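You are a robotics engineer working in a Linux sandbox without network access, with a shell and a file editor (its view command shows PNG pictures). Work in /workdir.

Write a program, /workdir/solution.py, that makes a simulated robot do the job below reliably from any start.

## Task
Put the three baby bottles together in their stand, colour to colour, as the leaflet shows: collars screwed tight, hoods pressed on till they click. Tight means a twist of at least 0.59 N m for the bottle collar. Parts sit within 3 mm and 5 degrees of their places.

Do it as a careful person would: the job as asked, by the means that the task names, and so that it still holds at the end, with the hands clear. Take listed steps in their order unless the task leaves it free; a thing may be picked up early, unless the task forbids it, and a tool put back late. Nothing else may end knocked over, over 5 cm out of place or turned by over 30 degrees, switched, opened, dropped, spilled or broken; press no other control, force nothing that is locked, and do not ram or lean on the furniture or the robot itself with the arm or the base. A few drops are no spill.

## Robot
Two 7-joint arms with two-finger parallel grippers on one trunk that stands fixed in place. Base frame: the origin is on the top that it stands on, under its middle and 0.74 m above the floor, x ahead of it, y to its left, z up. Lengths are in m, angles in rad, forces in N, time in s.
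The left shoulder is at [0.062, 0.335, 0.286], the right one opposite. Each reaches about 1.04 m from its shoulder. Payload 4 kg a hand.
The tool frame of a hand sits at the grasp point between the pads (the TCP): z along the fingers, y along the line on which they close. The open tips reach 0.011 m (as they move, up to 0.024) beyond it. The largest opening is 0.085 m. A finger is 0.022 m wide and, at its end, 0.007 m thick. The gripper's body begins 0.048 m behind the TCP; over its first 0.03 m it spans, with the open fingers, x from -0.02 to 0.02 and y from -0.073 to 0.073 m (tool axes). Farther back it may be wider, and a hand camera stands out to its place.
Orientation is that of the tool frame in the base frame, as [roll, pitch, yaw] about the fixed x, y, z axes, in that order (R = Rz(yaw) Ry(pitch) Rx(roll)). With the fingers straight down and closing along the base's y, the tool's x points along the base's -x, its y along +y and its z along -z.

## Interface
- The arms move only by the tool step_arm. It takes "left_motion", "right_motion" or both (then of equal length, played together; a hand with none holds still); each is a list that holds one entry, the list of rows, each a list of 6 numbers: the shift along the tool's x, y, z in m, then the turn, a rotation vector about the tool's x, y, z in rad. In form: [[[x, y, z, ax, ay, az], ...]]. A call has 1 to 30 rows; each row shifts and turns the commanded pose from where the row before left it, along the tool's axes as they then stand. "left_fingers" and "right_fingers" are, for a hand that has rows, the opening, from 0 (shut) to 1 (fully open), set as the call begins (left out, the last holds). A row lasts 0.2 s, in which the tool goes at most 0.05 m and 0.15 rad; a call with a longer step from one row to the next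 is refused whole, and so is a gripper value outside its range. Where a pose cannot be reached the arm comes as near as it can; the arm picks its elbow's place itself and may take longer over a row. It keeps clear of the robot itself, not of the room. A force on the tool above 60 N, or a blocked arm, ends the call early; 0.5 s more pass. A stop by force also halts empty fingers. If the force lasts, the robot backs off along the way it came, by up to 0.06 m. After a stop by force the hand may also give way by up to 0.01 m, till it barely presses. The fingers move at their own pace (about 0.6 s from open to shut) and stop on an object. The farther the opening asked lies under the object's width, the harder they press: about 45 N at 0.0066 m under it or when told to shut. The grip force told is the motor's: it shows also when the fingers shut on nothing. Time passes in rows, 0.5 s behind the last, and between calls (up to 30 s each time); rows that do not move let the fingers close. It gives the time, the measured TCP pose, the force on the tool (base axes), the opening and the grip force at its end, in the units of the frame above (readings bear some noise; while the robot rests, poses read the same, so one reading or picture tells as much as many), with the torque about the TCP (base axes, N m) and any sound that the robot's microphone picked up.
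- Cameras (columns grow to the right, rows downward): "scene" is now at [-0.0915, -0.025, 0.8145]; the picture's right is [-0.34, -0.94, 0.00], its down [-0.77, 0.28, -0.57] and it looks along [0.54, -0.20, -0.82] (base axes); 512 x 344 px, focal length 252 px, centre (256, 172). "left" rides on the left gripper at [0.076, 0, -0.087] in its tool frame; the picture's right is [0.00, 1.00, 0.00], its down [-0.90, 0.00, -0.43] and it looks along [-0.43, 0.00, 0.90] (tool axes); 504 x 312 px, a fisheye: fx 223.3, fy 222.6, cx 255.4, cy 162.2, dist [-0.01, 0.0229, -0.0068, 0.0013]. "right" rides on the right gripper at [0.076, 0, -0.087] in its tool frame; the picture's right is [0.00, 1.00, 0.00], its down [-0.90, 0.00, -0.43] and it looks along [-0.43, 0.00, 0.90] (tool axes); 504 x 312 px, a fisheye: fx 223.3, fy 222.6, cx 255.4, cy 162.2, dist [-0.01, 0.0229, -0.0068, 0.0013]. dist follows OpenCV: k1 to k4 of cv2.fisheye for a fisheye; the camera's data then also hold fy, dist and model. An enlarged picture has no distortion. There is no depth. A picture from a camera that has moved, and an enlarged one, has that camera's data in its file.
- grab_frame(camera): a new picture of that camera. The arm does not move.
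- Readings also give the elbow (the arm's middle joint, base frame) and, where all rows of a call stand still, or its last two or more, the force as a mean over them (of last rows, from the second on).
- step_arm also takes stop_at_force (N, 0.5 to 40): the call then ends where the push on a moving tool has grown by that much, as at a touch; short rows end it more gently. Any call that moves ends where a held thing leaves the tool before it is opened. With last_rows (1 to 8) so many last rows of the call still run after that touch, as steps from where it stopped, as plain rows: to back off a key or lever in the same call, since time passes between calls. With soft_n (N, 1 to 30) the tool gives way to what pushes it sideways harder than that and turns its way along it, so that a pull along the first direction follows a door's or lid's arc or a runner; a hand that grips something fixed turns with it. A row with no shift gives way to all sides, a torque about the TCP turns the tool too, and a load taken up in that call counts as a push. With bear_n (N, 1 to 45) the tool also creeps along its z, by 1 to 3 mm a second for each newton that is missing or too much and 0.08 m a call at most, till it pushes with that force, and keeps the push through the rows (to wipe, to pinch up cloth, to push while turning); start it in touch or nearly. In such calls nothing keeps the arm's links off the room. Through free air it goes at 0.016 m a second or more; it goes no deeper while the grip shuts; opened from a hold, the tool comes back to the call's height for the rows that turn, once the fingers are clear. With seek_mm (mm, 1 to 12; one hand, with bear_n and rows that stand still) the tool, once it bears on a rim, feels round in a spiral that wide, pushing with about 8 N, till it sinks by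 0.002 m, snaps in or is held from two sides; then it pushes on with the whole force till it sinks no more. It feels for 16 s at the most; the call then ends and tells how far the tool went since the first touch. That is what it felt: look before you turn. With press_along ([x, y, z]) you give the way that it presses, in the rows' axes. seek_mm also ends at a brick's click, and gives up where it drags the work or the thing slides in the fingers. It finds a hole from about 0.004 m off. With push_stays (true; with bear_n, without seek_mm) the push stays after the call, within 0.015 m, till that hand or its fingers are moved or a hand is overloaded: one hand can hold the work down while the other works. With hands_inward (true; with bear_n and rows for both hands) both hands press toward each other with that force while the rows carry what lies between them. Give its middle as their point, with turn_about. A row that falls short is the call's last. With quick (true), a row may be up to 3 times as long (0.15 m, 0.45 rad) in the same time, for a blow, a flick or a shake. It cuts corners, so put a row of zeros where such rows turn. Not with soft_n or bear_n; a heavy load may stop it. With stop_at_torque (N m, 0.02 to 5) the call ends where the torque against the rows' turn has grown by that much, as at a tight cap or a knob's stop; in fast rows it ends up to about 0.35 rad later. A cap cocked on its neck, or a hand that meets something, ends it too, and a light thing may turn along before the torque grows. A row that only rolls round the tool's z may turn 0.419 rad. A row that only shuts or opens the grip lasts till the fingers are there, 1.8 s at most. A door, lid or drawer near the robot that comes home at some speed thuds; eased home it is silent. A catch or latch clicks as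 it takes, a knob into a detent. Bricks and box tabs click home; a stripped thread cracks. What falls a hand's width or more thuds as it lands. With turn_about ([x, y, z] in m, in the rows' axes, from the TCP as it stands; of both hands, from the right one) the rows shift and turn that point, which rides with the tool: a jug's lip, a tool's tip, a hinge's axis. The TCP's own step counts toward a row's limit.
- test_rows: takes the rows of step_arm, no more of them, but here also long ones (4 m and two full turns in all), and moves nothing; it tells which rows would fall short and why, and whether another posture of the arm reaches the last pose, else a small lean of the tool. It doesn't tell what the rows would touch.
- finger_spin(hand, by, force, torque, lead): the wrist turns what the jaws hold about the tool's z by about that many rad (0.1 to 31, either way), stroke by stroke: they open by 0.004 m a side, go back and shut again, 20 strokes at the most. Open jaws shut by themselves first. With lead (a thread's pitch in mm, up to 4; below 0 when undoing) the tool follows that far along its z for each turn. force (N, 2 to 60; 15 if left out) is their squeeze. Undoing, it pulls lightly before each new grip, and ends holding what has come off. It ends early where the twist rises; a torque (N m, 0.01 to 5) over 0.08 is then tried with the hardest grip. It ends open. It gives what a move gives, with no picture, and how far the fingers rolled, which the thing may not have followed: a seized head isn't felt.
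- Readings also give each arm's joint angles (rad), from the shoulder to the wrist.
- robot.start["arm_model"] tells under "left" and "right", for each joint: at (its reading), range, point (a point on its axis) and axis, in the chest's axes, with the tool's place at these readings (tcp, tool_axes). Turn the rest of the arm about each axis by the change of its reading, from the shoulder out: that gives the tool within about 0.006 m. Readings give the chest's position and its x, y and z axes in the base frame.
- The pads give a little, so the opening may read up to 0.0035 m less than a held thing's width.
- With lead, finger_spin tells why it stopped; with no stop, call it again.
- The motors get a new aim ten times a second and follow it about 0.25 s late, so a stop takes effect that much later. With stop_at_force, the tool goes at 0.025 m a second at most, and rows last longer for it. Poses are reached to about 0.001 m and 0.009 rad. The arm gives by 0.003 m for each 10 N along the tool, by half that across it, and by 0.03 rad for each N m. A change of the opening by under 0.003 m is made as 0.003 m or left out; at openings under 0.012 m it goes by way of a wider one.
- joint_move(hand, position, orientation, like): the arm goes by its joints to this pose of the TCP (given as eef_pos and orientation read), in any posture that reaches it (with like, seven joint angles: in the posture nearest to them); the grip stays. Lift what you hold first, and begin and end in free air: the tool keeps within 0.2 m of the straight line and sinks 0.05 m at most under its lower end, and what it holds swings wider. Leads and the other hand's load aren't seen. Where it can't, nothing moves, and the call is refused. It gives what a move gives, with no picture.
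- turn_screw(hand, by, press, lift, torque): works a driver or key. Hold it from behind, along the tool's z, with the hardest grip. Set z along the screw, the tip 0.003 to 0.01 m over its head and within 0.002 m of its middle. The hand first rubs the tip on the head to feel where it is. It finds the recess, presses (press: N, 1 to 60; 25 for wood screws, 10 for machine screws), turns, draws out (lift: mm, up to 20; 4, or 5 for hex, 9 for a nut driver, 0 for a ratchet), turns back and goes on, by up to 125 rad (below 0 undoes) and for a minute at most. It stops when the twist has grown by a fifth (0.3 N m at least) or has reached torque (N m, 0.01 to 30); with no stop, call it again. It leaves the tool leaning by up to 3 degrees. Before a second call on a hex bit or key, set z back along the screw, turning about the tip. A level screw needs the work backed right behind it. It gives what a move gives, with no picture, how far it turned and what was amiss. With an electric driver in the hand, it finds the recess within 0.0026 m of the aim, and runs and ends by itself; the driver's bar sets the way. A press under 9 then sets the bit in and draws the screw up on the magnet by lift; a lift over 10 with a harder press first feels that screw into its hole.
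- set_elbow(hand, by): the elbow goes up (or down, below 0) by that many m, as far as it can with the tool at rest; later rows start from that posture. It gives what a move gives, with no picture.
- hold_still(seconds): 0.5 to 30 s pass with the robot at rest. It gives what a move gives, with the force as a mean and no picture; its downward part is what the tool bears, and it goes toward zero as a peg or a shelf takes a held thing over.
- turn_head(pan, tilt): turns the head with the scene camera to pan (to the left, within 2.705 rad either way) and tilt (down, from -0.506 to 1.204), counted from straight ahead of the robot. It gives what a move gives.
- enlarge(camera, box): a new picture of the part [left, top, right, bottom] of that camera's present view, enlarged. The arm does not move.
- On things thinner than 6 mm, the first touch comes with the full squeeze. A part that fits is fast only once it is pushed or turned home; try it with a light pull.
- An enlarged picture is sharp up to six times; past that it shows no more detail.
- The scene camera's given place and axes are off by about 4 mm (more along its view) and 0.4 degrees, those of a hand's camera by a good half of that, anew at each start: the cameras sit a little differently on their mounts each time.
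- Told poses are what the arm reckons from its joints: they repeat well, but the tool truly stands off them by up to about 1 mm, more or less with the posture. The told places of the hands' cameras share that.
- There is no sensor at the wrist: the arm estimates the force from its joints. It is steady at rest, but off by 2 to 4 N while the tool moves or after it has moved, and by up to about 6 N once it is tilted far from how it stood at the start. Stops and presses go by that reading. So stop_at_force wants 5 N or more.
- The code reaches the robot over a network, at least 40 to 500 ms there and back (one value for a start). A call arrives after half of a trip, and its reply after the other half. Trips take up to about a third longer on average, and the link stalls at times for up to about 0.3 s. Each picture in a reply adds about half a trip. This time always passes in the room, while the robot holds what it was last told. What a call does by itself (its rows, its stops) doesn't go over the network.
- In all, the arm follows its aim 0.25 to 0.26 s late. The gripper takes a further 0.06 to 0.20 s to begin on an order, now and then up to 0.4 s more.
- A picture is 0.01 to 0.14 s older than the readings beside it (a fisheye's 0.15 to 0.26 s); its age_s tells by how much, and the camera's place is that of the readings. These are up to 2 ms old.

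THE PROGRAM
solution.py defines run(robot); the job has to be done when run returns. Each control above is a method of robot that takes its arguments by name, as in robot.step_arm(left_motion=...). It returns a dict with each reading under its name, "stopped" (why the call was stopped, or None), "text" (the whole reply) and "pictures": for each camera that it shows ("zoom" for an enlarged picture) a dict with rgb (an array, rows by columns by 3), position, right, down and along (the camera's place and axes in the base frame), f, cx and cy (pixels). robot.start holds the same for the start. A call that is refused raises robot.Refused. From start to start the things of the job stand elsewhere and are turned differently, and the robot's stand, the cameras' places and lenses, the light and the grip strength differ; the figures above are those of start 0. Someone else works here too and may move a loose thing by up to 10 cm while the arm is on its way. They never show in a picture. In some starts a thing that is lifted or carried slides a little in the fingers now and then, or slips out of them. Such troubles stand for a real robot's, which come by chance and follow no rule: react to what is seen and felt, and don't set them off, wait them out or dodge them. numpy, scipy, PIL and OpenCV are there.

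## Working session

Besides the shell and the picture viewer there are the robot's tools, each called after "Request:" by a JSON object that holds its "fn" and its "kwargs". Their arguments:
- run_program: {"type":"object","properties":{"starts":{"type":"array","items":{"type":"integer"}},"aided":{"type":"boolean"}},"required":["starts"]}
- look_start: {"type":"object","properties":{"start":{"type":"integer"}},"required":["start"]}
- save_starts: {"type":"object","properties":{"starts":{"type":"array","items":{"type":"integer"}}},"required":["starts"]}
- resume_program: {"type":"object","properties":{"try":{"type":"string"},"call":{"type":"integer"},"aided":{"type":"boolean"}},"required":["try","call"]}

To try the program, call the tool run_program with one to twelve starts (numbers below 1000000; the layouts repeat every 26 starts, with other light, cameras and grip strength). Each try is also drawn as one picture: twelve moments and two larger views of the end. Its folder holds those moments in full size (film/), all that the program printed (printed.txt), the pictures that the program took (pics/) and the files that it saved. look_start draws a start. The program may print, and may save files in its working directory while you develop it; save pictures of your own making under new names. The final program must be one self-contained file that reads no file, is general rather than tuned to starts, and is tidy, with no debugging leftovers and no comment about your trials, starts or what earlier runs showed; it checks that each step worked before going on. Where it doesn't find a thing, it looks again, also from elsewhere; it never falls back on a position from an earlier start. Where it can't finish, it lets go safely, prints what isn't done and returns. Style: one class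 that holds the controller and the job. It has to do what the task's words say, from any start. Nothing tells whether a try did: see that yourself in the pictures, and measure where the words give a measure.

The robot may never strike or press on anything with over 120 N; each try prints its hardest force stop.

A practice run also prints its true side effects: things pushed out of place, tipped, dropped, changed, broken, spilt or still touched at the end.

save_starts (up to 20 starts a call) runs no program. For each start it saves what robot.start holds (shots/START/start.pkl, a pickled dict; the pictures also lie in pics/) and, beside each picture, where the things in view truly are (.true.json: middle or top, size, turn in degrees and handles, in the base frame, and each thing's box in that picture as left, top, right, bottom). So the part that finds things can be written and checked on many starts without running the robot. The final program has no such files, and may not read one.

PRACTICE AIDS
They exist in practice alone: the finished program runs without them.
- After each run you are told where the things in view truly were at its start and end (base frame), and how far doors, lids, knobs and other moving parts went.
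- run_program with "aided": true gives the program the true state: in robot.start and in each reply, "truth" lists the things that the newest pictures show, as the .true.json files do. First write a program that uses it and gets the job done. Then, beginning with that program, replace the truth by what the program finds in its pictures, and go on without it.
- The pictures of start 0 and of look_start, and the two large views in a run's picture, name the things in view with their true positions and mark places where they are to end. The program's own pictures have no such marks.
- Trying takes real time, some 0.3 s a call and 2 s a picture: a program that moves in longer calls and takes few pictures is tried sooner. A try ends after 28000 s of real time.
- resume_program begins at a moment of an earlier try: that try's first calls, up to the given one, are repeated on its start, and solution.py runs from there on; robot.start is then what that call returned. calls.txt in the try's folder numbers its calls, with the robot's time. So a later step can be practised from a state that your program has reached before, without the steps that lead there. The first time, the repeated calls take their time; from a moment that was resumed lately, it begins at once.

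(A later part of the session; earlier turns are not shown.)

```bash
cd /workdir; sed -n 830,1140p job.py
```

```text
    def lower(self, by):
        """Goes straight down until something is touched, by that much at most."""
        point, axes = self.pose()
        return self.play(self.rows_through([(point - by * UP, axes)], .01) + [STILL], stop_at_force=7)

    def bear(self, force, count, shift=0 * UP, turn=0 * UP, about=None, **options):
        """Presses down while that many rows share a shift and a turn about a point, given in base axes."""
        point, axes = self.pose()
        rows = [[*(shift @ turned(turn * i / count) @ axes / count), *(turn @ axes / count)] for i in range(count)]
        if about is not None:
            options['turn_about'] = ((about - point) @ axes).tolist()
        return self.play(rows, bear_n=force, press_along=(-UP @ axes).tolist(), **options)

    def ease(self):
        self.bear(5, 4)

    # ------------------------------------------------------------ looking

    def camera_at(self, point, axes):
        lens = self.lenses[self.hand]
        return {**lens, 'position': point + axes @ lens['position'], **{k: axes @ lens[k] for k in ('right', 'down', 'along')}}

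    def picture(self, box):
        """An enlarged picture of the working hand's camera, with the camera's true place."""
        view = dict(self.call('enlarge', camera=self.hand, box=[int(v) for v in box])['pictures']['zoom'])
        shift, turn = np.split(self.mount_errors.get(self.hand, np.zeros(6)), 2)
        point, axes = self.pose()
        camera = self.camera_at(point, axes)
        view.update({k: turned(axes @ turn) @ camera[k] for k in ('right', 'down', 'along')})
        view['position'] = camera['position'] + axes @ shift
        return view

    def close_up(self, things, margin):
        camera = self.camera_at(*self.pose())
        pixels = np.concatenate([project(camera, rims(t)).reshape(-1, 2) for t in things])
        margin *= camera['f'] / np.linalg.norm(things[-1].foot - camera['position'])
        limits = np.array(camera['rgb'].shape[1::-1])
        return self.picture([*np.clip(pixels.min(0) - margin, 0, limits - 40), *np.clip(pixels.max(0) + margin, 40, limits)])

    def in_hand(self, point, axes):
        return solid(self.held.kind, self.held.colour, point + axes @ self.held.foot, axes @ self.held.axis)

    def hiding(self, target, point, axes, opening, held=True):
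        """Blocks that cover, from a hand pose, whatever may hide the target or be taken for it."""
        blocks = [point + block @ axes.T for block in finger_blocks(opening)]
        eye = self.camera_at(point, axes)['position']
        others = [self.in_hand(point, axes)] if self.held and held else []
        for thing in self.loose() + [t for c in self.holes for t in self.stack(c) + [solid('ring', c, self.holes[c])]]:
            in_front = np.linalg.norm(middle_of(thing) - eye) < np.linalg.norm(target.foot - eye)
            itself = held and apart(thing, target) < .03
            if not itself and (thing.colour == target.colour or in_front and thing.kind != 'ring'):
                others.append(thing)
        for thing in others:
            outline = [(r + .003, z + .003 * np.sign(z - .005)) for r, z in OUTLINES[thing.kind]]
            blocks.append(circles(outline, thing.foot, thing.axis))
        return blocks

    def viewpoint(self, things, hover, yaw, tilt, opening):
        """The place near the hover point from which the hand's camera sees the topmost of these things best."""
        top, axes = things[-1], frames(yaw, tilt)
        shifts = np.array(list(product((0, .02, -.02, .04, -.04, .065, -.065, .09, -.09, .12, -.12), (0, .06, -.06), (0, .03, .07))))
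        points = hover + shifts @ np.array([level(yaw), level(yaw + np.pi / 2), UP])
        reach, gap = self.leeway(self.hand, points, np.full(len(points), yaw), np.full(len(points), tilt), opening, carrying=True)
        costs = 6 * np.linalg.norm(shifts, axis=1) + 100 * np.maximum(.012 - gap, 0) + 300 * np.maximum(.002 - reach, 0)
        best = (np.inf, hover)
        for cost, point in sorted(zip(costs, points), key=lambda pair: pair[0]):
            if cost >= best[0]:
                break
            camera = self.camera_at(point, axes)
            sight = unit(middle_of(top) - camera['position'])
            drawn = silhouette(np.zeros(camera['rgb'].shape[:2], np.uint8), lambda p: project(camera, p),
                               camera['position'], [top], top.colour)
            free = np.pad(np.ones(np.array(drawn.shape) - 60, np.uint8), 30)
            for block in self.hiding(top, point, axes, opening):
                paint(free, project(camera, block), 0)
            cost += 4 * (1 - (drawn * free).sum() / (drawn.sum() + 1)) + 2 * max(np.arccos(min(sight @ camera['along'], 1)) - .35, 0)
            if top.kind == 'bottle':
                cost += 8 * max(.45 - np.arccos(min(abs(sight @ top.axis), 1)), 0)
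                cost += 3 * (1 - sample(camera, free, circles(NECK[:1], top.foot, top.axis))[0].mean())
            if cost < best[0]:
                best = (cost, point)
        return best[1]

    def locate(self, things):
        """Looks closely at a part, or at a ring with what stands in it, and fits where they stand."""
        top = things[-1]
        loose = len(things) == 1 and top.kind != 'ring'
        margin = .05 if loose and (top.kind, top.colour) in self.fallen else .022
        view = self.close_up([t for t in things if t.colour == top.colour], margin)
        hidden = self.hiding(top, *self.pose(), self.opening())
        with_ring = len(things) > 1 and things[0].colour == top.colour

        def model(x):
            return [solid(t.kind, t.colour, [*(x[2:] if with_ring and t.kind == 'ring' else x[:2]), t.foot[2]], t.axis)
                    for t in things]

        rough = match(view, top.colour, lambda x: model(np.r_[x, x]), top.foot[:2], hidden, 64, (6., 3., 1.2))
        fits = [match(view, top.colour, model, np.tile(rough.x, 1 + with_ring), hidden, blurs=(2.5, 1.2))]
        if with_ring and top.kind == 'bottle':
            fits[0].things[-1].foot[:2] = fits[0].x[2:]
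        if loose and (top.kind, top.colour) in self.fallen:
            spot = middle_of(fits[0].things[0]) * [1, 1, 0]
            fits = [match(view, top.colour, lambda x: [solid(top.kind, top.colour, [*x, 0])], spot[:2], hidden)]
            fits += tipped_fits(view, top.kind, top.colour, spot, hidden, 128)
        for fit in fits:
            fit.eye, fit.sharpness = view['position'], 1.
            if top.kind != 'ring':
                traced, fit.sharpness = trace(view, fit.things[-1], np.eye(3)[:2], hidden)
                if top.kind in CLEAR and upright(traced) and fit.sharpness > CLEAR[top.kind]:
                    fit.things[-1] = traced
        return max(fits, key=lambda f: f.score + f.sharpness / 3 + .01 * (f.things[-1].axis @ top.axis > .9))

    def inspect(self, things, hover, yaw, tilt, opening=None):
        """Goes to see these things from near a hover point, and gives their fit."""
        self.travel(self.viewpoint(things, hover, yaw, tilt, opening or self.opening()), yaw, tilt, opening)
        return self.locate(things)

    def calibrate(self):
        """Finds how the hand's camera truly sits, by viewing one thing with the wrist turned several ways."""
        targets = [[p] for p in self.loose() if p.kind != 'bottle' and (p.kind, p.colour) not in self.fallen]
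        targets += [self.pile(c) for c in self.holes if self.fitted[c][-1:] != ['bottle'] and c not in self.unsure]
        choices = []
        for things, tilt in product(targets, (0., .4, -.35)):
            top, poses = things[-1], []
            for (back, rise), roll in product(((-.005, .07), (.06, .09)), np.linspace(-2.2, 2.2, 9)):
                yaw = self.bearing(self.hand, top.foot) + roll
                poses.append((top.foot + UP * (height(top.kind) + rise) - (back + .1 * tilt) * level(yaw), yaw))
            points, yaws = map(np.array, zip(*poses))
            reach, gap = self.leeway(self.hand, points, yaws, np.full(len(yaws), tilt), .085)
            usable = ((reach > .005) & (gap > .015)).reshape(2, -1)
            worth = usable.sum() - 8 * abs(tilt) + 2 * (top.kind in ('ring', 'collar')) + 4 * self.setbacks * self.dice.random()
            if usable.any(1).all():
                rounds = [np.flatnonzero(row) + len(row) * i for i, row in enumerate(usable)]
                picks = {i for r in rounds for i in r[np.round(np.linspace(0, len(r) - 1, 3)).astype(int)]}
                choices.append((worth, things, tilt, [poses[i] for i in sorted(picks, key=lambda i: (i % 9, i))]))
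        if not choices:
            raise RuntimeError('there is nothing in reach to check the camera on')
        _, things, tilt, poses = max(choices, key=lambda c: c[0])
        system, sides = [np.c_[np.diag([.1] * 3 + [.05] * 3), np.zeros((6, 2))]], [np.zeros(6)]
        for point, yaw in poses:
            self.travel(point, yaw, tilt, .085)
            fit = self.locate(things)
            if fit.score < (.55 if things[-1].kind == 'ring' else .68):
                self.lost(things[-1])
            things, axes = fit.things, self.pose()[1]
            if fit.shown > .8:
                sight = middle_of(things[-1]) - fit.eye
                onto_level = np.c_[np.eye(2), -sight[:2] / sight[2]] @ axes
                system.append(np.c_[onto_level, onto_level @ np.cross(np.eye(3), sight @ axes).T, -np.eye(2)])
                sides.append(-things[-1].foot[:2])
        system, sides = np.vstack(system), np.concatenate(sides)
        errors = np.linalg.lstsq(system, sides, rcond=None)[0]
        if len(sides) < 12 or abs(system @ errors - sides)[6:].max() > .001 + .0003 * self.setbacks:
            raise RuntimeError('the views for checking the camera disagree')
        self.mount_errors[self.hand] = errors[:6]

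    def gauge(self, lifted):
        """Measures how the held part sits between the fingers: across them as it is taken, and later how far it slid."""
        if self.held.kind == 'bottle':
            return
        point, axes = self.pose()
        was = self.in_hand(point, axes)
        view = self.close_up([was], .014)
        hidden = self.hiding(was, point, axes, self.opening(), held=False)
        ways = np.array([axes[:, 1], was.axis if lifted else np.cross(axes[:, 1], was.axis)])
        fit = match(view, was.colour, lambda x: [solid(was.kind, was.colour, was.foot + x @ ways, was.axis)], [0, 0], hidden)
        if was.kind in CLEAR:
            traced, sharpness = trace(view, fit.things[0] if lifted and fit.score > .7 else was, ways, hidden)
            if sharpness > CLEAR[was.kind]:
                fit.things, fit.score = [traced], 1.
        if fit.score > .7:
            self.held.foot = (fit.things[0].foot - point) @ axes

    def survey(self, pan):
        """Looks over the table with the scene camera."""
        self.park()
        self.call('turn_head', pan=float(np.clip(pan, -2.7, 2.7)), tilt=1.05)
        whole = self.call('grab_frame', camera='scene')['pictures']['scene']
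        size = np.tile(whole['rgb'].shape[1::-1], 2)
        boxes = [(size * [x, y, x + .4, y + .4]).astype(int).tolist() for x, y in product((0, .3, .6), repeat=2)]
        views = [dict(self.call('enlarge', camera='scene', box=box)['pictures']['zoom']) for box in boxes]
        if self.leaflet is None:
            sure = [t for view in views for t in sightings(view, self.wanted()) if t.kind in ('collar', 'hood', 'ring')]
            spots = self.places or [t.foot for t in sorted(sure, key=lambda t: -t.score)[:12]]
            if spots:
                pose, score = find_leaflet(whole, np.median(spots, axis=0))
                self.leaflet = pose if score > .7 else None
        if self.holes and self.setbacks:
            self.follow_stand(whole)
        for view in views:
            self.note(view)

    def note(self, view, hidden=()):
        """Keeps what a picture shows of loose parts."""
        hidden = list(hidden) + [rims(t) for c in self.holes for t in self.stack(c)]
        if self.leaflet is not None:
            hidden += [sheet_points(self.leaflet, np.array([a, a + .25] * 2), np.array([0, 0, 1, 1.])) for a in np.arange(4) / 4]
        self.seen += sightings(view, self.wanted(), self.fallen, hidden)
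        if not self.holes:
            self.find_stand()

    def look_from(self, hand, bearing, far, tilt):
        """Looks over the table with a hand's camera, if the arm can get there."""
        point = self.shoulders[hand] * [1, 1, 0] + far * level(bearing) + .42 * UP
        reach, gap = self.leeway(hand, point, np.array(bearing), np.array(tilt), .085)
        if reach > 0 and gap > .01:
            self.bring_out(hand)
            way = self.route(point, bearing, tilt, .085)
            if way is not None:
                self.glide(point, frames(bearing, tilt), .085, way, within=np.inf)
                point, axes = self.pose()
                size = np.tile(self.lenses[hand]['rgb'].shape[1::-1], 2)
                for x, y in product((.1, .45), (0, .33)):
                    view = self.picture(size * [x, y, x + .45, y + .5])
                    self.note(view, [point + block @ axes.T for block in finger_blocks(self.opening())])

    def looks(self):
        """Looks over the table from one place after another."""
        self.survey(self.first_pan)
        for side in (.8, -.8):
            if self.leaflet is None and not self.places:
                self.survey(self.first_pan + side)
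        yield
        known = [t.foot for t in self.loose()] + list(self.holes.values())
        middle = np.median(known, axis=0) if known else np.zeros(3)
        for hand in sorted(HANDS, key=lambda h: np.linalg.norm(self.shoulders[h] - middle)):
            for side, (far, tilt) in product((0, .7, -.7), ((.33, .05), (.45, .5))):
                yield self.look_from(hand, self.bearing(hand, middle) + side + .2 * self.setbacks * self.dice.normal(), far, tilt)
        for side in (.8, -.8):
            yield self.survey(self.first_pan + side)

    def search(self):
        """Finds the stand and the loose parts anew."""
        self.seen = []
        if self.setbacks > 2 and not any(self.fitted.values()):
            self.holes = {}
        for _ in self.looks():
            if self.all_found():
                break
            if self.setbacks:
                found = [(p.kind, p.colour) for p in self.loose()]
                self.fallen |= {key for key in self.wanted() if found.count(key) < self.wanted().count(key)}
        if not self.holes:
            raise RuntimeError('the stand is not to be seen')
        self.places = self.places or [p.foot for p in self.loose() if upright(p)] + [self.stand()[0] * [1, 1, 0]]

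    def lost(self, thing):
        self.phantoms.append(thing)
        if self.setbacks:
            self.fallen.add((thing.kind, thing.colour))
        raise RuntimeError(f'the {thing.colour} {thing.kind} is not where it had been seen')

    # ------------------------------------------------------------ handling parts

    def confirm(self, part, yaw, tilt):
        """Looks closely at a loose part, and gives it as it truly stands or lies, if that is about as expected."""
        hover = grip_point(part, yaw, tilt) + UP * (.09 if part.kind == 'bottle' else .07)
        fit = self.inspect([part], hover, yaw, tilt, GRIPS[part.kind].around)
        found = fit.things[0]
        if fit.score < .68 or fit.shown < .5 or apart(found, part) > .06:
            self.lost(part)
        self.forget(part)
        self.remember(found)
        return found if apart(found, part) < .02 and found.axis @ part.axis > .995 else None

    def grasp(self, part, yaw, tilt, spare=0.):
        """Shuts the fingers on a part, coming from above; spare is how far off its place and width may be."""
        grip, point = GRIPS[part.kind], grip_point(part, yaw, tilt)
        if self.leeway(self.hand, point, np.array(yaw), np.array(tilt), grip.around, part)[1] < -.004:
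            self.remember(part)
            raise RuntimeError(f'there is no room for the fingers at the {part.kind}')
        over = rims(part)[..., 2].max() + .012 - (point + frames(yaw, tilt)[:, 2] * tip_reach(grip.width))[2]
        self.travel(point + (over + spare) * UP, yaw, tilt, grip.around + spare, within=.002)
        self.glide(point, frames(yaw, tilt), within=.001, stop_at_force=12)
        self.play([STILL] * 2, grip.shut)
        if not self.gripping() or abs(self.opening() - grip.width) > .005 + spare:
            self.play([STILL], grip.around + spare)
            raise RuntimeError(f'the fingers missed the {part.kind}')
        point, axes = self.pose()
        self.held = solid(part.kind, part.colour, (part.foot - point) @ axes * [1, 0, 1], part.axis @ axes)
        self.held.place = (middle_of(part) * [1, 1, 0], yaw, tilt)
        self.forget(part)

    def held_foot(self):
        if not self.gripping():
            raise RuntimeError(f'the {self.held.kind} has slipped out')
        return self.in_hand(*self.pose()).foot

    def let_go(self):
        self.play([STILL], max(self.opening(), GRIPS[self.held.kind].width) + .012)
        self.held = None

    def set_down(self):
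        """Sets the held part down at its place on the table."""
        spot, yaw, tilt = self.held.place
        part = self.in_hand(0 * UP, frames(yaw, tilt))
        self.travel(spot - middle_of(part) * [1, 1, 0] + UP * (.05 - rims(part)[..., 2].min()), yaw, tilt)
        self.lower(.052)
        self.held_foot()
        self.let_go()
        lean = min((0, LYING[part.kind], np.pi), key=lambda lean: abs(np.arccos(np.clip(part.axis[2], -1, 1)) - lean))
        self.remember(resting(part.kind, part.colour, spot, lean, heading_of(part)))
        self.fallen.add((part.kind, part.colour))
        self.rise(.08)

    def set_aside(self, part, seat):
        """Moves a part that lies, sits askew or is out of one arm's range to where it can be taken the usual way."""
        plan = self.plan_aside(part, seat)
        self.work_with(plan)
        if part.foot[2] < .06:
            part = self.confirm(part, plan.take, plan.tilt)
```

```bash
cd /workdir; sed -n 1140,1430p job.py
```

```text
            part = self.confirm(part, plan.take, plan.tilt)
        if part:
            self.grasp(part, plan.take, plan.tilt, spare=.012)
            self.held.place = plan.place
            self.rise(.06)
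            self.set_down()

    def align(self, spot):
        """Brings the held part right above a spot."""
        for _ in range(6):
            miss = (spot - self.held_foot()) * [1, 1, 0]
            if np.linalg.norm(miss) < .0005:
                break
            self.play([[*(miss @ self.pose()[1]), 0, 0, 0], STILL, STILL])

    def view_hole(self, colour, hover, yaw, tilt, opening=None):
        """Looks at a hole, and gives the topmost thing there as it is seen, or None if it is not there."""
        fit = self.inspect(self.pile(colour), hover, yaw, tilt, opening)
        if fit.score < .5 or fit.score + fit.sharpness / 2 < .85:
            return None
        shift = (fit.things[0].foot - self.holes[colour]) * [1, 1, 0]
        if fit.things[-1].kind != 'teat' or colour not in self.unsure:
            for c in self.holes if np.linalg.norm(shift) > .008 else [colour]:
                self.holes[c] = self.holes[c] + shift
        return fit.things[-1]

    def aim_at_hole(self, colour, hover, yaw, tilt, opening=None):
        """Looks at a hole and gives the foot of the topmost thing there."""
        top = self.view_hole(colour, hover, yaw, tilt, opening)
        if top is None:
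            if self.fitted[colour]:
                self.unsure.add(colour)
            raise RuntimeError(f'the {colour} place in the stand looks wrong')
        self.centres[colour] = top.foot
        return top.foot.copy()

    def review(self, colour, hover, yaw, tilt):
        """Checks that the topmost part at a hole sits in its place; one that doesn't counts as loose again."""
        expected, known = self.stack(colour)[-1], self.centres.get(colour)
        expected.foot[:2] = expected.foot[:2] if known is None else known[:2]
        top = self.view_hole(colour, hover, yaw, tilt)
        self.unsure.discard(colour)
        limit = (.006 if expected.kind == 'hood' else .004) + .003 * (known is None)
        fixed = (expected.kind, colour) in self.fast or expected.kind == 'collar' and self.turned[colour]
        if fixed or top and apart(top, expected) < limit:
            return
        self.fitted[colour].pop()
        self.fallen.add((expected.kind, expected.colour))
        if top is None or apart(top, expected) > .025:
            raise RuntimeError(f'the {expected.kind} is not in the {colour} place')
        self.remember(top)

    def put(self, colour, yaw, tilt):
        """Sets the held part in its place at the hole of this colour."""
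        kind, axes = self.held.kind, frames(yaw, tilt)
        top, rim, slack = {'bottle': (.045, .034, .015), 'teat': (.118, .115, .003),
                           'collar': (.15, .118, .004), 'hood': (.15, .122, .004)}[kind]
        for offset in (0, 0, .0012, -.0012):
            hover = np.r_[self.holes[colour][:2], max(top + .03, .135)] - axes @ self.held.foot
            spot = self.aim_at_hole(colour, hover, yaw, tilt) * [1, 1, 0] + offset * level(yaw + self.setbacks * np.pi / 2)
            self.held_foot()
            self.gauge(lifted=True)
            over = spot - axes @ self.held.foot
            self.glide(over + (top + .012) * UP, axes, via=[(np.r_[over[:2], self.pose()[0][2]], axes)], within=.002, step=.02)
            self.glide(over + (rim + .007) * UP, axes, step=.02, stop_at_force=12)
            self.align(spot)
            self.sounds = ''
            self.lower(self.held_foot()[2] - RESTS[kind] + .003)
            if self.held_foot()[2] < RESTS[kind] + slack:
                break
            self.rise(top + .025 - self.held_foot()[2])
        else:
            raise RuntimeError(f'the {kind} does not go in')
        if kind == 'hood':
            self.press_home(colour, 26)
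        self.let_go()
        self.fitted[colour].append(kind)
        self.unsure.add(colour)
        self.rise(.075)
        self.review(colour, self.pose()[0], yaw, tilt)

    def press_home(self, colour, force):
        self.bear(force, 10)
        self.ease()
        if 'snap' in self.sounds or 'click' in self.sounds:
            self.fast.add(('hood', colour))

    def snap(self, colour):
        """Presses on the top of a hood with the shut fingers until it clicks."""
        crown = solid('crown', colour, self.stack(colour)[-1].foot + height('hood') * UP)
        plan = self.plan(crown, crown)
        self.work_with(plan)
        self.aim_at_hole(colour, grip_point(crown, plan.take, plan.tilt) + .04 * UP, plan.take, plan.tilt, .06)
        crown.foot[:2] = self.centres[colour][:2]
        point = grip_point(crown, plan.take, plan.tilt)
        self.travel(point + .04 * UP, plan.take, plan.tilt, 0., within=.002)
        self.sounds = ''
        self.lower(.046)
        self.press_home(colour, 45)
        if self.setbacks and -.009 < self.pose()[0][2] - point[2] < -.004:
            self.fast.add(('hood', colour))
        self.rise(.05)
        if ('hood', colour) not in self.fast:
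            del self.centres[colour]
            self.unsure.add(colour)
            raise RuntimeError('the hood does not click')

    def regrip(self, foot, yaw, tilt):
        """Turns the open fingers around a collar on its bottle to this yaw, and shuts them."""
        here, bearing = self.stance()[1], self.bearing(self.hand, foot)
        yaws = bearing + np.linspace(wrap(here - bearing), wrap(yaw - bearing), 12)[1:]
        poses = [(screw_point(foot, y, tilt), frames(y, tilt)) for y in yaws]
        self.glide(*poses[-1], via=poses[:-1], within=.0015)
        self.play([STILL] * 2, GRIPS['collar'].shut)
        if abs(self.opening() - GRIPS['collar'].width) > .003:
            raise RuntimeError('the fingers missed the collar')

    def run_down(self, colour, foot, plan, most):
        """Turns a collar by that much at most, pressing on it so that the bottle stays still, until it meets its seat."""
        span, stops = plan.first - plan.last, 0
        while most > 0 and stops < 2:
            self.regrip(foot, plan.first, plan.tilt)
            self.bear(24, 4)
            stopped = self.bear(24, int(span / .14) + 1, turn=-span * UP, about=foot, stop_at_torque=.22)
            if not stopped:
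                self.ease()
            self.play([STILL], .058)
            turn = (plan.first - self.stance()[1] + .1) % (2 * np.pi)
            self.turned[colour] += turn
            foot[2] = self.stack(colour)[-1].foot[2]
            stops = 1 + stops * (turn < .7) if stopped and foot[2] < SEATS['collar'] + .002 else 0
            most -= max(turn, .5)

    def tighten(self, foot, plan, press, torque):
        """Leans the bottle until it wedges in its hole and can't spin, and twists the collar; tells if it bore the torque."""
        middle, line = self.stand()
        way = line if (middle - foot) @ line > 0 else -line
        yaw = min(np.linspace(plan.last + .55, plan.first, 20), key=lambda y: abs(level(y - .2) @ line))
        self.regrip(foot, yaw, plan.tilt)
        collar = (foot - self.pose()[0]) @ self.pose()[1]
        lean, idle, pushed = np.radians(7) * np.cross(UP, way), self.force(), 0.
        self.bear(press, 4)
        self.bear(press, 6, turn=lean, about=np.r_[foot[:2], .02])
        while not pushed or (idle - self.force()) @ way < .42 * press and pushed < .016:
            self.bear(press, 2, shift=.002 * way)
            pushed += .002
        point, axes = self.pose()
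        stopped = self.bear(press, 17, shift=.004 * way, turn=-.5 * turned(lean) @ UP, about=point + axes @ collar,
                            stop_at_torque=torque)
        tight = 'torque' in (stopped or '') and self.pose()[0][2] > point[2] - .003
        if not stopped:
            self.bear(press, 4, shift=-(pushed + .004) * way)
            self.ease()
        self.play([STILL], .056)
        self.glide(screw_point(foot, self.stance()[1], plan.tilt), frames(self.stance()[1], plan.tilt), within=.005)
        return tight

    def screw(self, colour):
        """Screws a collar down until it has borne well over the torque asked for, twice if it can."""
        plan = self.plan_strokes(colour)
        self.work_with(plan)
        hover = screw_point(self.stack(colour)[-1].foot, plan.first, plan.tilt) + .075 * UP
        foot = self.aim_at_hole(colour, hover, plan.first, plan.tilt, .058)
        point = screw_point(foot, plan.first, plan.tilt)
        self.travel(point + .055 * UP, plan.first, plan.tilt)
        self.glide(point, frames(plan.first, plan.tilt), within=.002, stop_at_force=12)
        proofs = 0
        del self.centres[colour]
        for most, press, torque in ((12, 26, .95), (0, 28, .92), (3, 28, .9), (0, 30, .85), (3, 30, .82), (0, 32, .8)):
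            self.run_down(colour, foot, plan, 0 if proofs else most)
            proofs += self.tighten(foot, plan, press, torque)
            if proofs:
                self.fast.add(('collar', colour))
            if proofs == 2:
                break
        self.rise(.075)
        if not proofs:
            raise RuntimeError('the collar did not get tight')

    # ------------------------------------------------------------ the job

    def work_with(self, plan):
        if plan.cost == np.inf:
            raise RuntimeError('no arm can get there')
        self.bring_out(plan.hand)
        if plan.hand not in self.mount_errors:
            self.calibrate()

    def fit_next(self, kind):
        """Fits the part of this kind that is easiest to get at, or makes a difficult one easier."""
        empty = [c for c in COLOURS if kind not in self.fitted[c]]
        choices = [(part, c) for part in self.loose() for c in empty if part.kind == kind and part.colour in (c, 'amber')]
        if not choices:
            # It may have slipped into its place.
            for colour in empty:
                self.fitted[colour].append(kind)
                self.unsure.add(colour)
            return
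        awkward = [(part, c) for part, c in choices
                   if not upright(part) or min(apart(part, self.seat(kind, hole)) for hole in COLOURS) < .03]
        plans = [] if awkward else [(self.plan(part, self.seat(kind, c)), part, c) for part, c in choices]
        plan, part, colour = min(plans or [(Thing(cost=np.inf), *awkward[0])], key=lambda p: p[0].cost)
        if plan.cost == np.inf:
            return self.set_aside(part, self.seat(kind, colour))
        self.work_with(plan)
        part = self.confirm(part, plan.take, plan.tilt)
        if part:
            self.grasp(part, plan.take, plan.tilt)
            self.gauge(lifted=False)
            self.rise(.085 if kind == 'bottle' else .06)
            self.put(colour, plan.give, plan.tilt)

    def advance(self):
        """Does the next step of the leaflet."""
        if self.unsure:
            colour = min(self.unsure)
            top = self.stack(colour)[-1]
            plan = self.plan(top, top)
            self.work_with(plan)
            return self.review(colour, grip_point(top, plan.take, plan.tilt) + .075 * UP, plan.take, plan.tilt)
        for kind in KINDS:
            for colour in COLOURS:
                if kind in ('collar', 'hood') and kind in self.fitted[colour] and (kind, colour) not in self.fast:
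                    return self.screw(colour) if kind == 'collar' else self.snap(colour)
            if any(kind not in parts for parts in self.fitted.values()):
                return self.fit_next(kind)

    def undone(self):
        """What is still to be done, in words."""
        words = []
        for kind, colour in product(KINDS, COLOURS):
            if kind not in self.fitted[colour] or colour in self.unsure and kind == self.fitted[colour][-1]:
                words.append(f'the {colour} bottle is not in the stand' if kind == 'bottle' else
                             f'the {colour} bottle has no {kind}')
            elif kind in ('collar', 'hood') and (kind, colour) not in self.fast:
                words.append(f"the {colour} {kind} is not {'tight' if kind == 'collar' else 'clicked on'}")
        return words

    def clear_away(self):
        """Frees the working hand and parks both arms."""
        if self.held and self.gripping():
            try:
                self.rise(max(.17 - self.held_foot()[2], .01))
                self.set_down()
            except (RuntimeError, self.robot.Refused):
                if self.held and self.gripping():
                    self.lower(self.held_foot()[2])
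        if self.held:
            self.fallen.add((self.held.kind, self.held.colour))
            self.held = None
        if self.hand:
            self.play([STILL], min(self.opening() + .012, .085))
            self.rise(max(.23 - self.pose()[0][2], .01))
            self.park()
        for hand in self.unparked:
            self.hand = hand
            self.rise(max(.36 - self.pose()[0][2], .01))
        self.hand = None
        while self.unparked:
            self.fold(self.unparked[0], READY)
            self.fold(self.unparked[0], PARKED)
            self.unparked.pop(0)

    def run(self):
        patience, lookout = 120, True
        while self.undone() and patience > 0 and self.setbacks < 9:
            try:
                if lookout:
                    self.clear_away()
                    self.search()
                    lookout = False
                left = len(self.undone())
                self.advance()
                if len(self.undone()) < left:
                    self.setbacks = 0
                patience -= 1
            except (RuntimeError, self.robot.Refused) as trouble:
                print(f'Beginning the step anew: {trouble}.')
                self.setbacks, patience, lookout = self.setbacks + 1, patience - 3, True
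        try:
            self.clear_away()
        except (RuntimeError, self.robot.Refused) as trouble:
            print(f'The arms could not be parked: {trouble}.')
        print('Not done: ' + '; '.join(self.undone()) + '.' if self.undone() else 'All three bottles are put together.')


def run(robot):
    BottleAssembler(robot).run()
```

```bash
cd /workdir; cat solution.py; cat dev/wrap.py; cat dev/inject.py; cat dev/pk.py; ls runs | tail -20
```

```text
import sys; sys.path.insert(0,'/workdir/dev')
from wrap import run as go
def run(robot): go(robot)
"""dev wrapper: logs everything to log.txt, compares with truth, saves fits, injects faults"""
import sys,pickle,time,traceback,os
sys.path.insert(0,'/workdir')
import job
from job import *
from inject import INJECT
np.set_printoptions(precision=4,suppress=True,linewidth=200)
N={'bottle':'baby bottle','teat':'bottle teat','dome':'bottle teat','collar':'bottle collar','hood':'bottle hood','ring':'bottle stand'}
def mm(v,d=1): return '('+' '.join('%.*f'%(d,x*1000) for x in np.ravel(v))+')'
def ff(v,d=0): return '('+' '.join('%.*f'%(d,x) for x in np.ravel(v))+')'
LAST={}
_match=job.match
def match_(view,colour,model,start,hidden=(),*a,**k):
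    r=_match(view,colour,model,start,hidden,*a,**k); LAST.update(view=view,hidden=hidden,fit=r,score=r.score); return r
job.match=match_
def desc(t): return '%s %s%s'%(t.colour[0],t.kind,mm(middle_of(t)[:2],0))+('' if upright(t) else ' lean%d h%d'%(np.degrees(np.arccos(t.axis[2])),np.degrees(heading_of(t))))
class Dev(job.BottleAssembler):
    def __init__(s,robot):
        s.f=open('log.txt','w'); s.n=0; s.truth=robot.start.get('truth') or []; s.aided=bool(s.truth); s.k=0; s.t0=time.time(); s.notes=[]
        s.inj=list(INJECT.get(int(os.getcwd().split('start')[-1].split('_')[0]),[]))
        super().__init__(robot)
    def log(s,*a): print(*a,file=s.f,flush=True)
    def due(s,*key):
        for i in s.inj:
            if i[:len(key)]==key: s.inj.remove(i); s.log('== INJECT',i); return i
    def call(s,name,**k):
        s.n+=1
        r=super().call(name,**k)
        if r.get('truth'): s.truth=r['truth']
        h=s.hand or k.get('hand')
        if name in('step_arm','joint_move') and h:
            o=' '.join('%s=%.3g'%(a.split('_')[-1][:4] if a!='bear_n' else 'bear',b*(85 if 'fing' in a else 1)) for a,b in k.items() if isinstance(b,(int,float)))
            rows=k.get(h+'_motion',[[]])[0]
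            extra=[l[:90] for l in r['text'].split('\n') if not l.startswith(('t:','left_','right_','chest','head','stops so')) and 'joints allow' not in l and l.strip()]
            p,R=s.pose(h)
            s.log('  #%d %s%d %s p%s y%.2f t%.2f F%s T%s w%.1f g%.0f'%(s.n,name[0]+h[0],len(rows),o,mm(p),np.arctan2(R[0,1],-R[1,1]),np.arctan2(R[2,0],-R[2,2]),ff(r[h+'_wrist_force']),ff(r[h+'_ft_torque'],2),r[h+'_gripper_width']*1000,r[h+'_finger_force']),*extra)
        return r
    def true(s,kind,xy):
        T=[t for t in s.truth if t['name']==N[kind]]
        if not T or not s.aided: return None
        if kind=='ring':
            t=T[0]; T=[dict(t,centre=np.array(t['centre'])+k*.0825*level(np.radians(t['yaw']))) for k in(-1,0,1)]
        return min(T,key=lambda t:np.linalg.norm(np.array(t['centre'][:2])-xy[:2]))
    def show(s,tag,things,score,shown,extra='',was=None):
        top=things[-1]; t=s.true(top.kind,middle_of(top)); view=LAST['view']
        s.log('  FIT%d@%d %s %s s%.2f v%.2f'%(s.k,s.n,tag,desc(top),score,shown),'' if t is None else 'err%s dz%.1f tilt%s'%(mm(middle_of(top)[:2]-t['centre'][:2]),(top.foot[2]-t['foot_top_z'][0])*1000,t['tilt']),extra)
        v={k:view[k] for k in('position','right','down','along','f','cx','cy')}; v['png']=cv2.imencode('.jpg',view['rgb'],[1,97,cv2.IMWRITE_JPEG_SAMPLING_FACTOR,cv2.IMWRITE_JPEG_SAMPLING_FACTOR_444])[1]
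        with open('fits.pkl','ab') as f: pickle.dump(dict(tag=tag,n=s.n,i=s.k,view=v,hidden=LAST['hidden'],things=things,score=score,shown=shown,truth=s.truth,pose=s.pose(),cal=s.hand in s.mount_errors,was=was,opening=s.opening()),f)
        s.k+=1
    def locate(s,things):
        fit=super().locate(things); s.show('loc',fit.things,fit.score,fit.shown,'e%.2f'%fit.sharpness); return fit
    def gauge(s,lifted):
        if s.held.kind=='bottle': return
        was=s.in_hand(*s.pose()); super().gauge(lifted); now=s.in_hand(*s.pose()); d=now.foot-was.foot
        s.show('slid' if lifted else 'took',[now],LAST['score'],LAST['fit'].shown,'d'+mm(d),was)
        if lifted and abs(d[2])>.0025: s.notes.append('%s slid %.0f'%(was.kind,d[2]*1000))
    def calibrate(s):
        s.log('== calibrate',s.hand)
        try: super().calibrate()
        finally: s.log('  mount',mm(s.mount_errors.get(s.hand,np.zeros(1))))
    def state(s,xy,r=.04):
        if s.aided: s.log('  TRUE',' '.join('%s%s y%d t%d z%s;'%(t['name'].split()[-1],mm(t['centre'][:2],0),t['yaw'],t['tilt'],t['foot_top_z'][0]) for t in s.truth if np.linalg.norm(np.array(t['centre'][:2])-xy[:2])<r or 'stand' in t['name']))
    def search(s):
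        super().search(); s.log('== search',s.all_found(),'leaflet',s.leaflet,'holes',{c:mm(h[:2],0) for c,h in s.holes.items()})
        s.log('    ','; '.join('%s %.2f %s'%(desc(p),p.score,(lambda t:'' if t is None else 'e%.0f'%(np.linalg.norm(middle_of(p)[:2]-t['centre'][:2])*1000))(s.true(p.kind,middle_of(p)))) for p in s.loose()))
    def rel(s,foot):
        if not s.aided: return s.log('  REL')
        s.call('enlarge',camera=s.hand,box=[150,60,350,260]); a,b=s.true('collar',foot),s.true('bottle',foot)
        s.log('  REL',a and b and (a['yaw']-b['yaw'])%360,'bottle',b and b['yaw'])
    def tighten(s,foot,plan,press,torque):
        s.rel(foot); s.log('== tighten',press,'tilt %.2f'%plan.tilt); r=super().tighten(foot,plan,press,torque); s.log('  tight',r); s.rel(foot)
        s.proofs+='+' if r else '-'
        return r
    def screw(s,colour):
        s.proofs=''; s.log('== screw',colour)
        try: super().screw(colour)
        finally: s.notes.append(s.proofs)
    def view_hole(s,colour,*a,**k):
        try: return super().view_hole(colour,*a,**k)
        finally: s.state(s.holes[colour],.03)
    def put(s,colour,yaw,tilt):
        s.log('== put',s.held.kind,colour,'%.2f %.2f'%(yaw,tilt)); kind=s.held.kind
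        i=s.due('drop',kind)
        if i: s.rise(i[2]); s.play([STILL]*3,GRIPS[kind].width+.006)
        i=s.due('lay',kind)
        if i:
            spot,y,t=s.held.place; s.held.place=(spot,y,t+i[2]); s.set_down(); raise RuntimeError('laid')
        i=s.due('stand',kind)
        if i: s.holes={c:h+i[2] for c,h in s.holes.items()}
        s.off=s.due('off',kind)
        return super().put(colour,yaw,tilt)
    def align(s,spot):
        super().align(spot)
        if getattr(s,'off',None):
            o,s.off=s.off,None; s.glide(s.pose()[0]+o[2]*level(s.stance()[1]),within=.002); s.play([STILL]*2,GRIPS[s.held.kind].width+.008)
    def advance(s):
        try: return super().advance()
        except Exception as e:
            s.log('== recover',repr(e)); s.notes.append('%s@%d'%(str(e)[:40],s.n)); raise
    def run(s):
        try: super().run()
        except BaseException:
            s.log(traceback.format_exc()); print(traceback.format_exc()[-300:])
        finally: print('real %.0fs'%(time.time()-s.t0),s.notes)
def logged(name):
    def f(s,*a,**k):
        s.log('==',name,*[desc(x) if hasattr(x,'foot') else np.round(x,2) if isinstance(x,float) else x for x in a if not isinstance(x,np.ndarray)])
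        return getattr(job.BottleAssembler,name)(s,*a,**k)
    setattr(Dev,name,f)
for n in ('confirm','snap','survey','look_from','set_down','set_aside','review','go_ready'): logged(n)
def run(robot): Dev(robot).run()
import numpy as np
INJECT={
 97:[('drop','hood',.03),('drop','hood',.08),('drop','collar',.09),('drop','teat',.06)],
 98:[('lay','bottle',.7),('lay','teat',.95),('off','hood',.007),('off','collar',.005),('off','teat',.005)],
}
import pickle,glob,cv2,numpy as np,sys
sys.path.insert(0,'/workdir')
def load(d):
    out=[]
    with open(d+'/fits.pkl','rb') as f:
        while True:
            try: out.append(pickle.load(f))
            except EOFError: break
    for r in out: r['run']=d.split('start')[-1]
    return out
def view(r):
    v=dict(r['view']); v['rgb']=cv2.imdecode(v['png'],1); return v
N={'bottle':'baby bottle','teat':'bottle teat','dome':'bottle teat','collar':'bottle collar','hood':'bottle hood','ring':'bottle stand'}
def true(r,top=None):
    top=top or r['things'][-1]
    T=[t for t in r['truth'] if t['name']==N[top.kind]]
    if not T or top.kind=='ring': return None
    t=min(T,key=lambda t:np.linalg.norm(np.array(t['centre'][:2])-top.foot[:2]))
    if np.linalg.norm(np.array(t['centre'][:2])-top.foot[:2])>.012 or t['tilt']>3: return None
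    return np.r_[t['centre'][:2],t['foot_top_z'][0]]
def group(r):
    top=r['things'][-1]
    return (top.kind,r['tag'] if r['tag']!='loc' else 'pile' if len(r['things'])>1 or top.kind=='ring' else 'table')
def everything(pat='runs/023_*'): return [r for d in sorted(glob.glob('/workdir/'+pat)) for r in load(d)]
022_start45
022_start47
022_start48
022_start49
022_start50
022_start51
023_start53
023_start55
023_start59
023_start62
023_start66
023_start68
023_start72
023_start76
024_start45
024_start72
025_start47
025_start68
025_start97
025_start98
```

```bash
cd /workdir/runs/025_start97; grep -n "INJECT" log.txt; awk '/INJECT/{f=1} f' log.txt | cut -c1-420 | head -40
```

```text
106:== INJECT ('drop', 'teat', 0.06)
== INJECT ('drop', 'teat', 0.06)
  #95 sr4  p(343.6 -495.1 156.4) y-0.50 t-0.00 F(1 1 -0) T(-0.08 0.17 -0.24) w23.2 g46
  #96 sr3 fing=30 p(343.5 -495.0 156.2) y-0.50 t-0.00 F(1 1 -0) T(-0.06 0.18 -0.25) w30.5 g0 heard: thud
  #97 sr7  p(343.2 -365.6 183.6) y0.10 t-0.00 F(2 0 0) T(0.08 0.30 -0.13) w30.5 g0
  FIT17@98 loc p bottle(337 -304) s0.80 v1.00 err(-0.6 0.5) dz0.0 tilt0 e0.67
  TRUE stand(396 -364) y-46 t0 z0.0; bottle(338 -305) y-92 t0 z0.006;
== recover RuntimeError('the teat has slipped out')
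  #99 sr1 fing=42.5 p(343.3 -365.7 183.5) y0.10 t-0.00 F(2 0 0) T(0.09 0.28 -0.13) w42.4 g0
  #100 sr4  p(343.3 -366.1 229.3) y0.10 t0.00 F(2 -0 -1) T(0.24 0.36 -0.10) w42.4 g0
== go_ready
  #101 sr10  p(321.0 -513.6 466.3) y-0.62 t-0.00 F(2 1 -1) T(-0.03 0.55 -0.08) w42.4 g0
  #102 jr0  p(345.3 -530.8 807.3) y-0.62 t0.89 F(0 0 0) T(-0.03 0.25 -0.30) w42.4 g0
== survey -0.55
== search True leaflet [ 0.5937 -0.2979 -0.7496] holes {'pink': '(337 -305)', 'blue': '(394 -364)', 'green': '(451 -422)'}
     b hood(209 -177) 0.87 e9; p hood(125 -108) 0.82 e8; a teat(227 -411) 0.78 e11; b collar(202 -66) 0.77 e8; a teat(531 -583) 0.77 e12; g hood(78 -208) 0.76 e7; g collar(367 -221) 0.71 e9; p collar(383 -549) 0.70 e10; a teat(309 -536) lean112 h-113 0.69 e12
== set_aside a teat(309 -536) lean112 h-113 a teat(337 -305)
== recover RuntimeError('no arm can get there')
== survey -0.55
== search True leaflet [ 0.5937 -0.2979 -0.7496] holes {'pink': '(337 -305)', 'blue': '(394 -364)', 'green': '(451 -422)'}
     b hood(209 -177) 0.87 e9; p hood(125 -108) 0.82 e8; a teat(227 -411) 0.78 e11; b collar(202 -66) 0.77 e8; a teat(531 -583) 0.77 e12; g hood(78 -208) 0.76 e7; g collar(367 -221) 0.71 e9; p collar(383 -549) 0.71 e10; a teat(309 -536) lean112 h-113 0.69 e12
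== set_aside a teat(309 -536) lean112 h-113 a teat(337 -305)
== recover RuntimeError('no arm can get there')
== survey -0.55
== search True leaflet [ 0.5937 -0.2979 -0.7496] holes {'pink': '(337 -305)', 'blue': '(394 -364)', 'green': '(451 -422)'}
     b hood(209 -177) 0.87 e9; p hood(125 -108) 0.82 e8; a teat(227 -411) 0.78 e11; b collar(202 -66) 0.77 e8; a teat(531 -583) 0.77 e12; g hood(78 -208) 0.76 e7; g collar(367 -221) 0.71 e9; p collar(383 -549) 0.70 e9; a teat(309 -536) lean112 h-113 0.69 e12
== set_aside a teat(309 -536) lean112 h-113 a teat(337 -305)
== recover RuntimeError('no arm can get there')
== survey -0.55
== search True leaflet [ 0.5937 -0.2979 -0.7496] holes {'pink': '(337 -305)', 'blue': '(394 -364)', 'green': '(451 -422)'}
     b hood(209 -177) 0.87 e9; p hood(125 -108) 0.82 e8; a teat(227 -411) 0.78 e11; b collar(202 -66) 0.77 e8; a teat(531 -583) 0.76 e12; g hood(78 -208) 0.76 e7; g collar(367 -221) 0.71 e9; p collar(383 -549) 0.71 e10; a teat(309 -536) lean112 h-113 0.69 e12
== set_aside a teat(309 -536) lean112 h-113 a teat(337 -305)
== recover RuntimeError('no arm can get there')
== survey -0.55
== search True leaflet [ 0.5937 -0.2979 -0.7496] holes {'pink': '(337 -305)', 'blue': '(394 -364)', 'green': '(451 -422)'}
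     b hood(209 -177) 0.87 e9; p hood(125 -108) 0.82 e8; a teat(227 -411) 0.78 e11; b collar(202 -66) 0.77 e8; a teat(531 -583) 0.77 e12; g hood(78 -208) 0.76 e7; g collar(367 -221) 0.71 e9; p collar(383 -549) 0.70 e10; a teat(309 -536) lean112 h-113 0.69 e12
== set_aside a teat(309 -536) lean112 h-113 a teat(337 -305)
== recover RuntimeError('no arm can get there')
== survey -0.55
== search True leaflet [ 0.5937 -0.2979 -0.7496] holes {'pink': '(337 -305)', 'blue': '(394 -364)', 'green': '(451 -422)'}
     b hood(209 -177) 0.87 e9; p hood(125 -108) 0.82 e8; a teat(227 -411) 0.78 e11; b collar(202 -66) 0.77 e8; a teat(531 -583) 0.77 e12; g hood(78 -208) 0.76 e7; g collar(367 -221) 0.71 e9; p collar(383 -549) 0.70 e10; a teat(309 -536) lean112 h-113 0.69 e12
```

```bash
cd /workdir/runs/025_start98; awk '/INJECT/{f=1} f' log.txt | grep -v "^  #" | cut -c1-330 | head -110
```

```text
== INJECT ('lay', 'bottle', 0.7)
== set_down
== recover RuntimeError('laid')
== go_ready
== survey 0.34
== search True leaflet [0.4791 0.5822 1.0104] holes {'pink': '(619 500)', 'blue': '(564 439)', 'green': '(508 377)'}
     p hood(244 361) 0.91 e7; p bottle(641 254) lean90 h177 0.85 e2; g bottle(733 570) 0.85 e14; g hood(617 143) 0.83 e5; a teat(550 275) 0.78 e6; b bottle(629 350) 0.77 e10; a teat(554 81) 0.77 e4; b hood(397 142) 0.73 e5; g collar(365 227) 0.72 e7; p collar(482 177) 0.71 e7; b collar(348 62) 0.70 e5; a teat(765 390) 0.55 e9
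== set_aside p bottle(641 254) lean90 h177 p bottle(619 500)
== calibrate right
  FIT12@84 loc a teat(549 77) s0.96 v1.00 err(-2.1 -3.3) dz0.0 tilt0 e0.66
  FIT13@86 loc a teat(549 75) s0.97 v1.00 err(-2.0 -4.6) dz0.0 tilt0 e0.79
  FIT14@88 loc a teat(554 80) s0.97 v1.00 err(3.0 0.3) dz0.0 tilt0 e0.69
  FIT15@90 loc a teat(555 81) s0.97 v1.00 err(3.6 0.9) dz0.0 tilt0 e0.78
  FIT16@92 loc a teat(548 82) s0.97 v1.00 err(-3.1 1.9) dz0.0 tilt0 e0.71
  FIT17@94 loc a teat(547 82) s0.97 v1.00 err(-4.3 2.2) dz0.0 tilt0 e0.74
  mount (-3.7 -1.4 2.9 1.1 -2.9 0.8)
== confirm p bottle(641 254) lean90 h177 -0.04 1.05
  FIT18@96 loc p bottle(638 253) lean90 h177 s0.84 v1.00 err(-1.4 -0.1) dz30.0 tilt90 e0.44
== set_down
== go_ready
== confirm b bottle(629 350) 0.45 0.0
  FIT19@109 loc b bottle(621 349) s0.79 v1.00 err(0.6 0.6) dz0.0 tilt0 e0.67
== put bottle blue 0.48 0.00
  FIT20@115 loc b ring(555 436) s0.93 v1.00 err(0.3 -0.1) dz34.0 tilt0 e1.00
  TRUE stand(555 436) y-132 t0 z0.0;
== review blue 0.48 0.0
  FIT21@122 loc b bottle(556 436) s0.79 v1.00 err(-0.2 0.1) dz0.0 tilt0 e0.65
  TRUE stand(555 436) y-132 t0 z0.0; bottle(556 436) y-129 t0 z0.006;
== confirm p bottle(451 71) -0.59 0.0
  FIT22@124 loc p bottle(452 71) s0.94 v1.00 err(0.3 0.1) dz0.0 tilt0 e0.70
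== put bottle pink 0.29 0.00
  FIT23@130 loc p ring(610 498) s0.93 v1.00 err(-0.3 0.4) dz34.0 tilt0 e1.00
  TRUE stand(555 436) y-132 t0 z0.0;
== review pink 0.29 0.0
  FIT24@139 loc p bottle(610 497) s0.94 v1.00 err(-0.7 0.5) dz0.0 tilt0 e0.64
  TRUE stand(555 436) y-132 t0 z0.0; bottle(611 497) y168 t0 z0.006;
== confirm g bottle(733 570) 0.34 0.14
  FIT25@141 loc g bottle(720 567) s0.91 v1.00 err(0.4 0.1) dz0.0 tilt0 e0.72
== put bottle green 0.09 0.14
  FIT26@147 loc g ring(501 374) s0.93 v1.00 err(1.1 -0.3) dz34.0 tilt0 e1.00
  TRUE stand(555 436) y-132 t0 z0.0;
== review green 0.09 0.14
  FIT27@154 loc g bottle(501 374) s0.88 v1.00 err(0.2 -0.1) dz0.0 tilt0 e0.67
  TRUE stand(555 436) y-132 t0 z0.0; bottle(501 374) y-99 t0 z0.006;
== confirm a teat(550 275) -0.12 0.0
  FIT28@156 loc a teat(544 274) s0.99 v1.00 err(-0.3 0.6) dz0.0 tilt0 e0.77
  FIT29@160 took a teat(544 274) s0.94 v0.75 err(-0.1 -0.0) dz-0.0 tilt0 d(0.1 0.2 -0.0)
== put teat pink 0.29 0.00
== INJECT ('lay', 'teat', 0.95)
== set_down
== recover RuntimeError('the arm fell 12 mm short')
== set_down
== go_ready
== survey 0.34
== search True leaflet [0.4791 0.5822 1.0104] holes {'pink': '(609 498)', 'blue': '(555 436)', 'green': '(501 374)'}
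     p hood(244 361) 0.90 e7; g hood(617 143) 0.83 e5; a teat(555 81) 0.79 e4; a teat(611 266) 0.76 e6; b hood(396 142) 0.73 e5; p collar(482 177) 0.71 e7; g collar(365 227) 0.71 e7; b collar(348 62) 0.70 e5; a teat(764 390) 0.59 e8
== confirm a teat(611 266) -0.13 0.0
  FIT30@186 loc a teat(605 265) s0.98 v1.00 err(-0.2 0.7) dz0.0 tilt0 e0.78
  FIT31@190 took a teat(605 265) s0.95 v0.76 err(-0.1 0.6) dz0.0 tilt0 d(0.2 0.1 -0.0)
== put teat pink 0.29 0.00
== INJECT ('off', 'teat', 0.005)
  FIT32@193 loc p bottle(610 497) s0.93 v1.00 err(-1.0 0.4) dz0.0 tilt0 e0.64
  TRUE stand(555 436) y-132 t0 z0.0; bottle(611 497) y168 t0 z0.006;
  FIT33@194 slid a teat(646 446) s0.92 v0.76 err(0.0 0.3) dz0.3 tilt0 d(0.0 -0.1 -0.3)
== recover RuntimeError('the teat has slipped out')
== go_ready
== survey 0.34
== search True leaflet [0.4791 0.5822 1.0104] holes {'pink': '(609 498)', 'blue': '(555 436)', 'green': '(501 374)'}
     p hood(244 361) 0.90 e7; g hood(618 143) 0.83 e5; a teat(555 81) 0.79 e4; b hood(397 142) 0.73 e5; p collar(482 177) 0.71 e7; g collar(365 227) 0.71 e7; b collar(348 62) 0.70 e5; a teat(764 390) 0.59 e8; a teat(744 577) lean112 h10 0.50 e168
== set_aside a teat(744 577) lean112 h10 a teat(609 498)
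== recover RuntimeError('no arm can get there')
== survey 0.34
== search True leaflet [0.4791 0.5822 1.0104] holes {'pink': '(609 498)', 'blue': '(555 436)', 'green': '(501 374)'}
     p hood(244 361) 0.90 e7; g hood(617 143) 0.83 e5; a teat(555 81) 0.79 e4; b hood(397 142) 0.73 e5; p collar(482 177) 0.71 e7; g collar(365 227) 0.71 e7; b collar(348 62) 0.70 e5; a teat(764 390) 0.59 e8; a teat(744 577) lean112 h10 0.50 e168
== set_aside a teat(744 577) lean112 h10 a teat(609 498)
== recover RuntimeError('no arm can get there')
== survey 0.34
== search True leaflet [0.4791 0.5822 1.0104] holes {'pink': '(609 498)', 'blue': '(555 436)', 'green': '(501 374)'}
     p hood(244 361) 0.90 e7; g hood(617 143) 0.84 e5; a teat(554 81) 0.79 e4; b hood(397 142) 0.73 e5; p collar(482 177) 0.71 e7; g collar(365 227) 0.71 e7; b collar(347 62) 0.70 e5; a teat(764 390) 0.59 e8; a teat(744 577) lean112 h10 0.51 e168
== set_aside a teat(744 577) lean112 h10 a teat(609 498)
== recover RuntimeError('no arm can get there')
== survey 0.34
== search True leaflet [0.4791 0.5822 1.0104] holes {'pink': '(609 498)', 'blue': '(555 436)', 'green': '(501 374)'}
     p hood(244 361) 0.90 e7; g hood(617 143) 0.83 e5; a teat(554 81) 0.79 e4; b hood(397 142) 0.72 e5; p collar(482 177) 0.71 e7; g collar(365 227) 0.71 e7; b collar(347 62) 0.70 e5; a teat(764 390) 0.59 e8; a teat(744 577) lean112 h10 0.50 e168
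== set_aside a teat(744 577) lean112 h10 a teat(609 498)
== recover RuntimeError('no arm can get there')
== survey 0.34
== search True leaflet [0.4791 0.5822 1.0104] holes {'pink': '(609 498)', 'blue': '(555 436)', 'green': '(501 374)'}
     p hood(244 361) 0.90 e7; g hood(618 143) 0.83 e5; a teat(554 81) 0.79 e4; b hood(397 142) 0.73 e5; p collar(482 177) 0.71 e7; g collar(365 227) 0.71 e7; b collar(348 62) 0.70 e5; a teat(764 390) 0.59 e8; a teat(744 577) lean112 h10 0.50 e168
== set_aside a teat(744 577) lean112 h10 a teat(609 498)
== recover RuntimeError('no arm can get there')
== survey 0.34
== search True leaflet [0.4791 0.5822 1.0104] holes {'pink': '(609 498)', 'blue': '(555 436)', 'green': '(501 374)'}
     p hood(244 361) 0.90 e7; g hood(617 143) 0.83 e5; a teat(554 81) 0.79 e4; b hood(397 142) 0.73 e5; p collar(482 177) 0.72 e7; g collar(365 227) 0.71 e7; b collar(348 62) 0.70 e5; a teat(764 390) 0.59 e8; a teat(744 577) lean112 h11 0.51 e168
== set_aside a teat(744 577) lean112 h11 a teat(609 498)
== recover RuntimeError('no arm can get there')
== survey 0.34
== search True leaflet [0.4791 0.5822 1.0104] holes {'pink': '(609 498)', 'blue': '(555 436)', 'green': '(501 374)'}
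     p hood(244 361) 0.90 e7; g hood(617 143) 0.83 e5; a teat(554 81) 0.79 e4; b hood(397 142) 0.73 e5; p collar(482 177) 0.71 e7; g collar(365 227) 0.71 e7; b collar(347 62) 0.69 e5; a teat(764 390) 0.59 e8; a teat(744 577) lean112 h10 0.50 e168
== set_aside a teat(744 577) lean112 h10 a teat(609 498)
== recover RuntimeError('no arm can get there')
```

```bash
cd /workdir; cp solution.py dev/shim.py; cp job.py dev/job_v3.py; cp job.py solution.py
```

```text
(no output)
```

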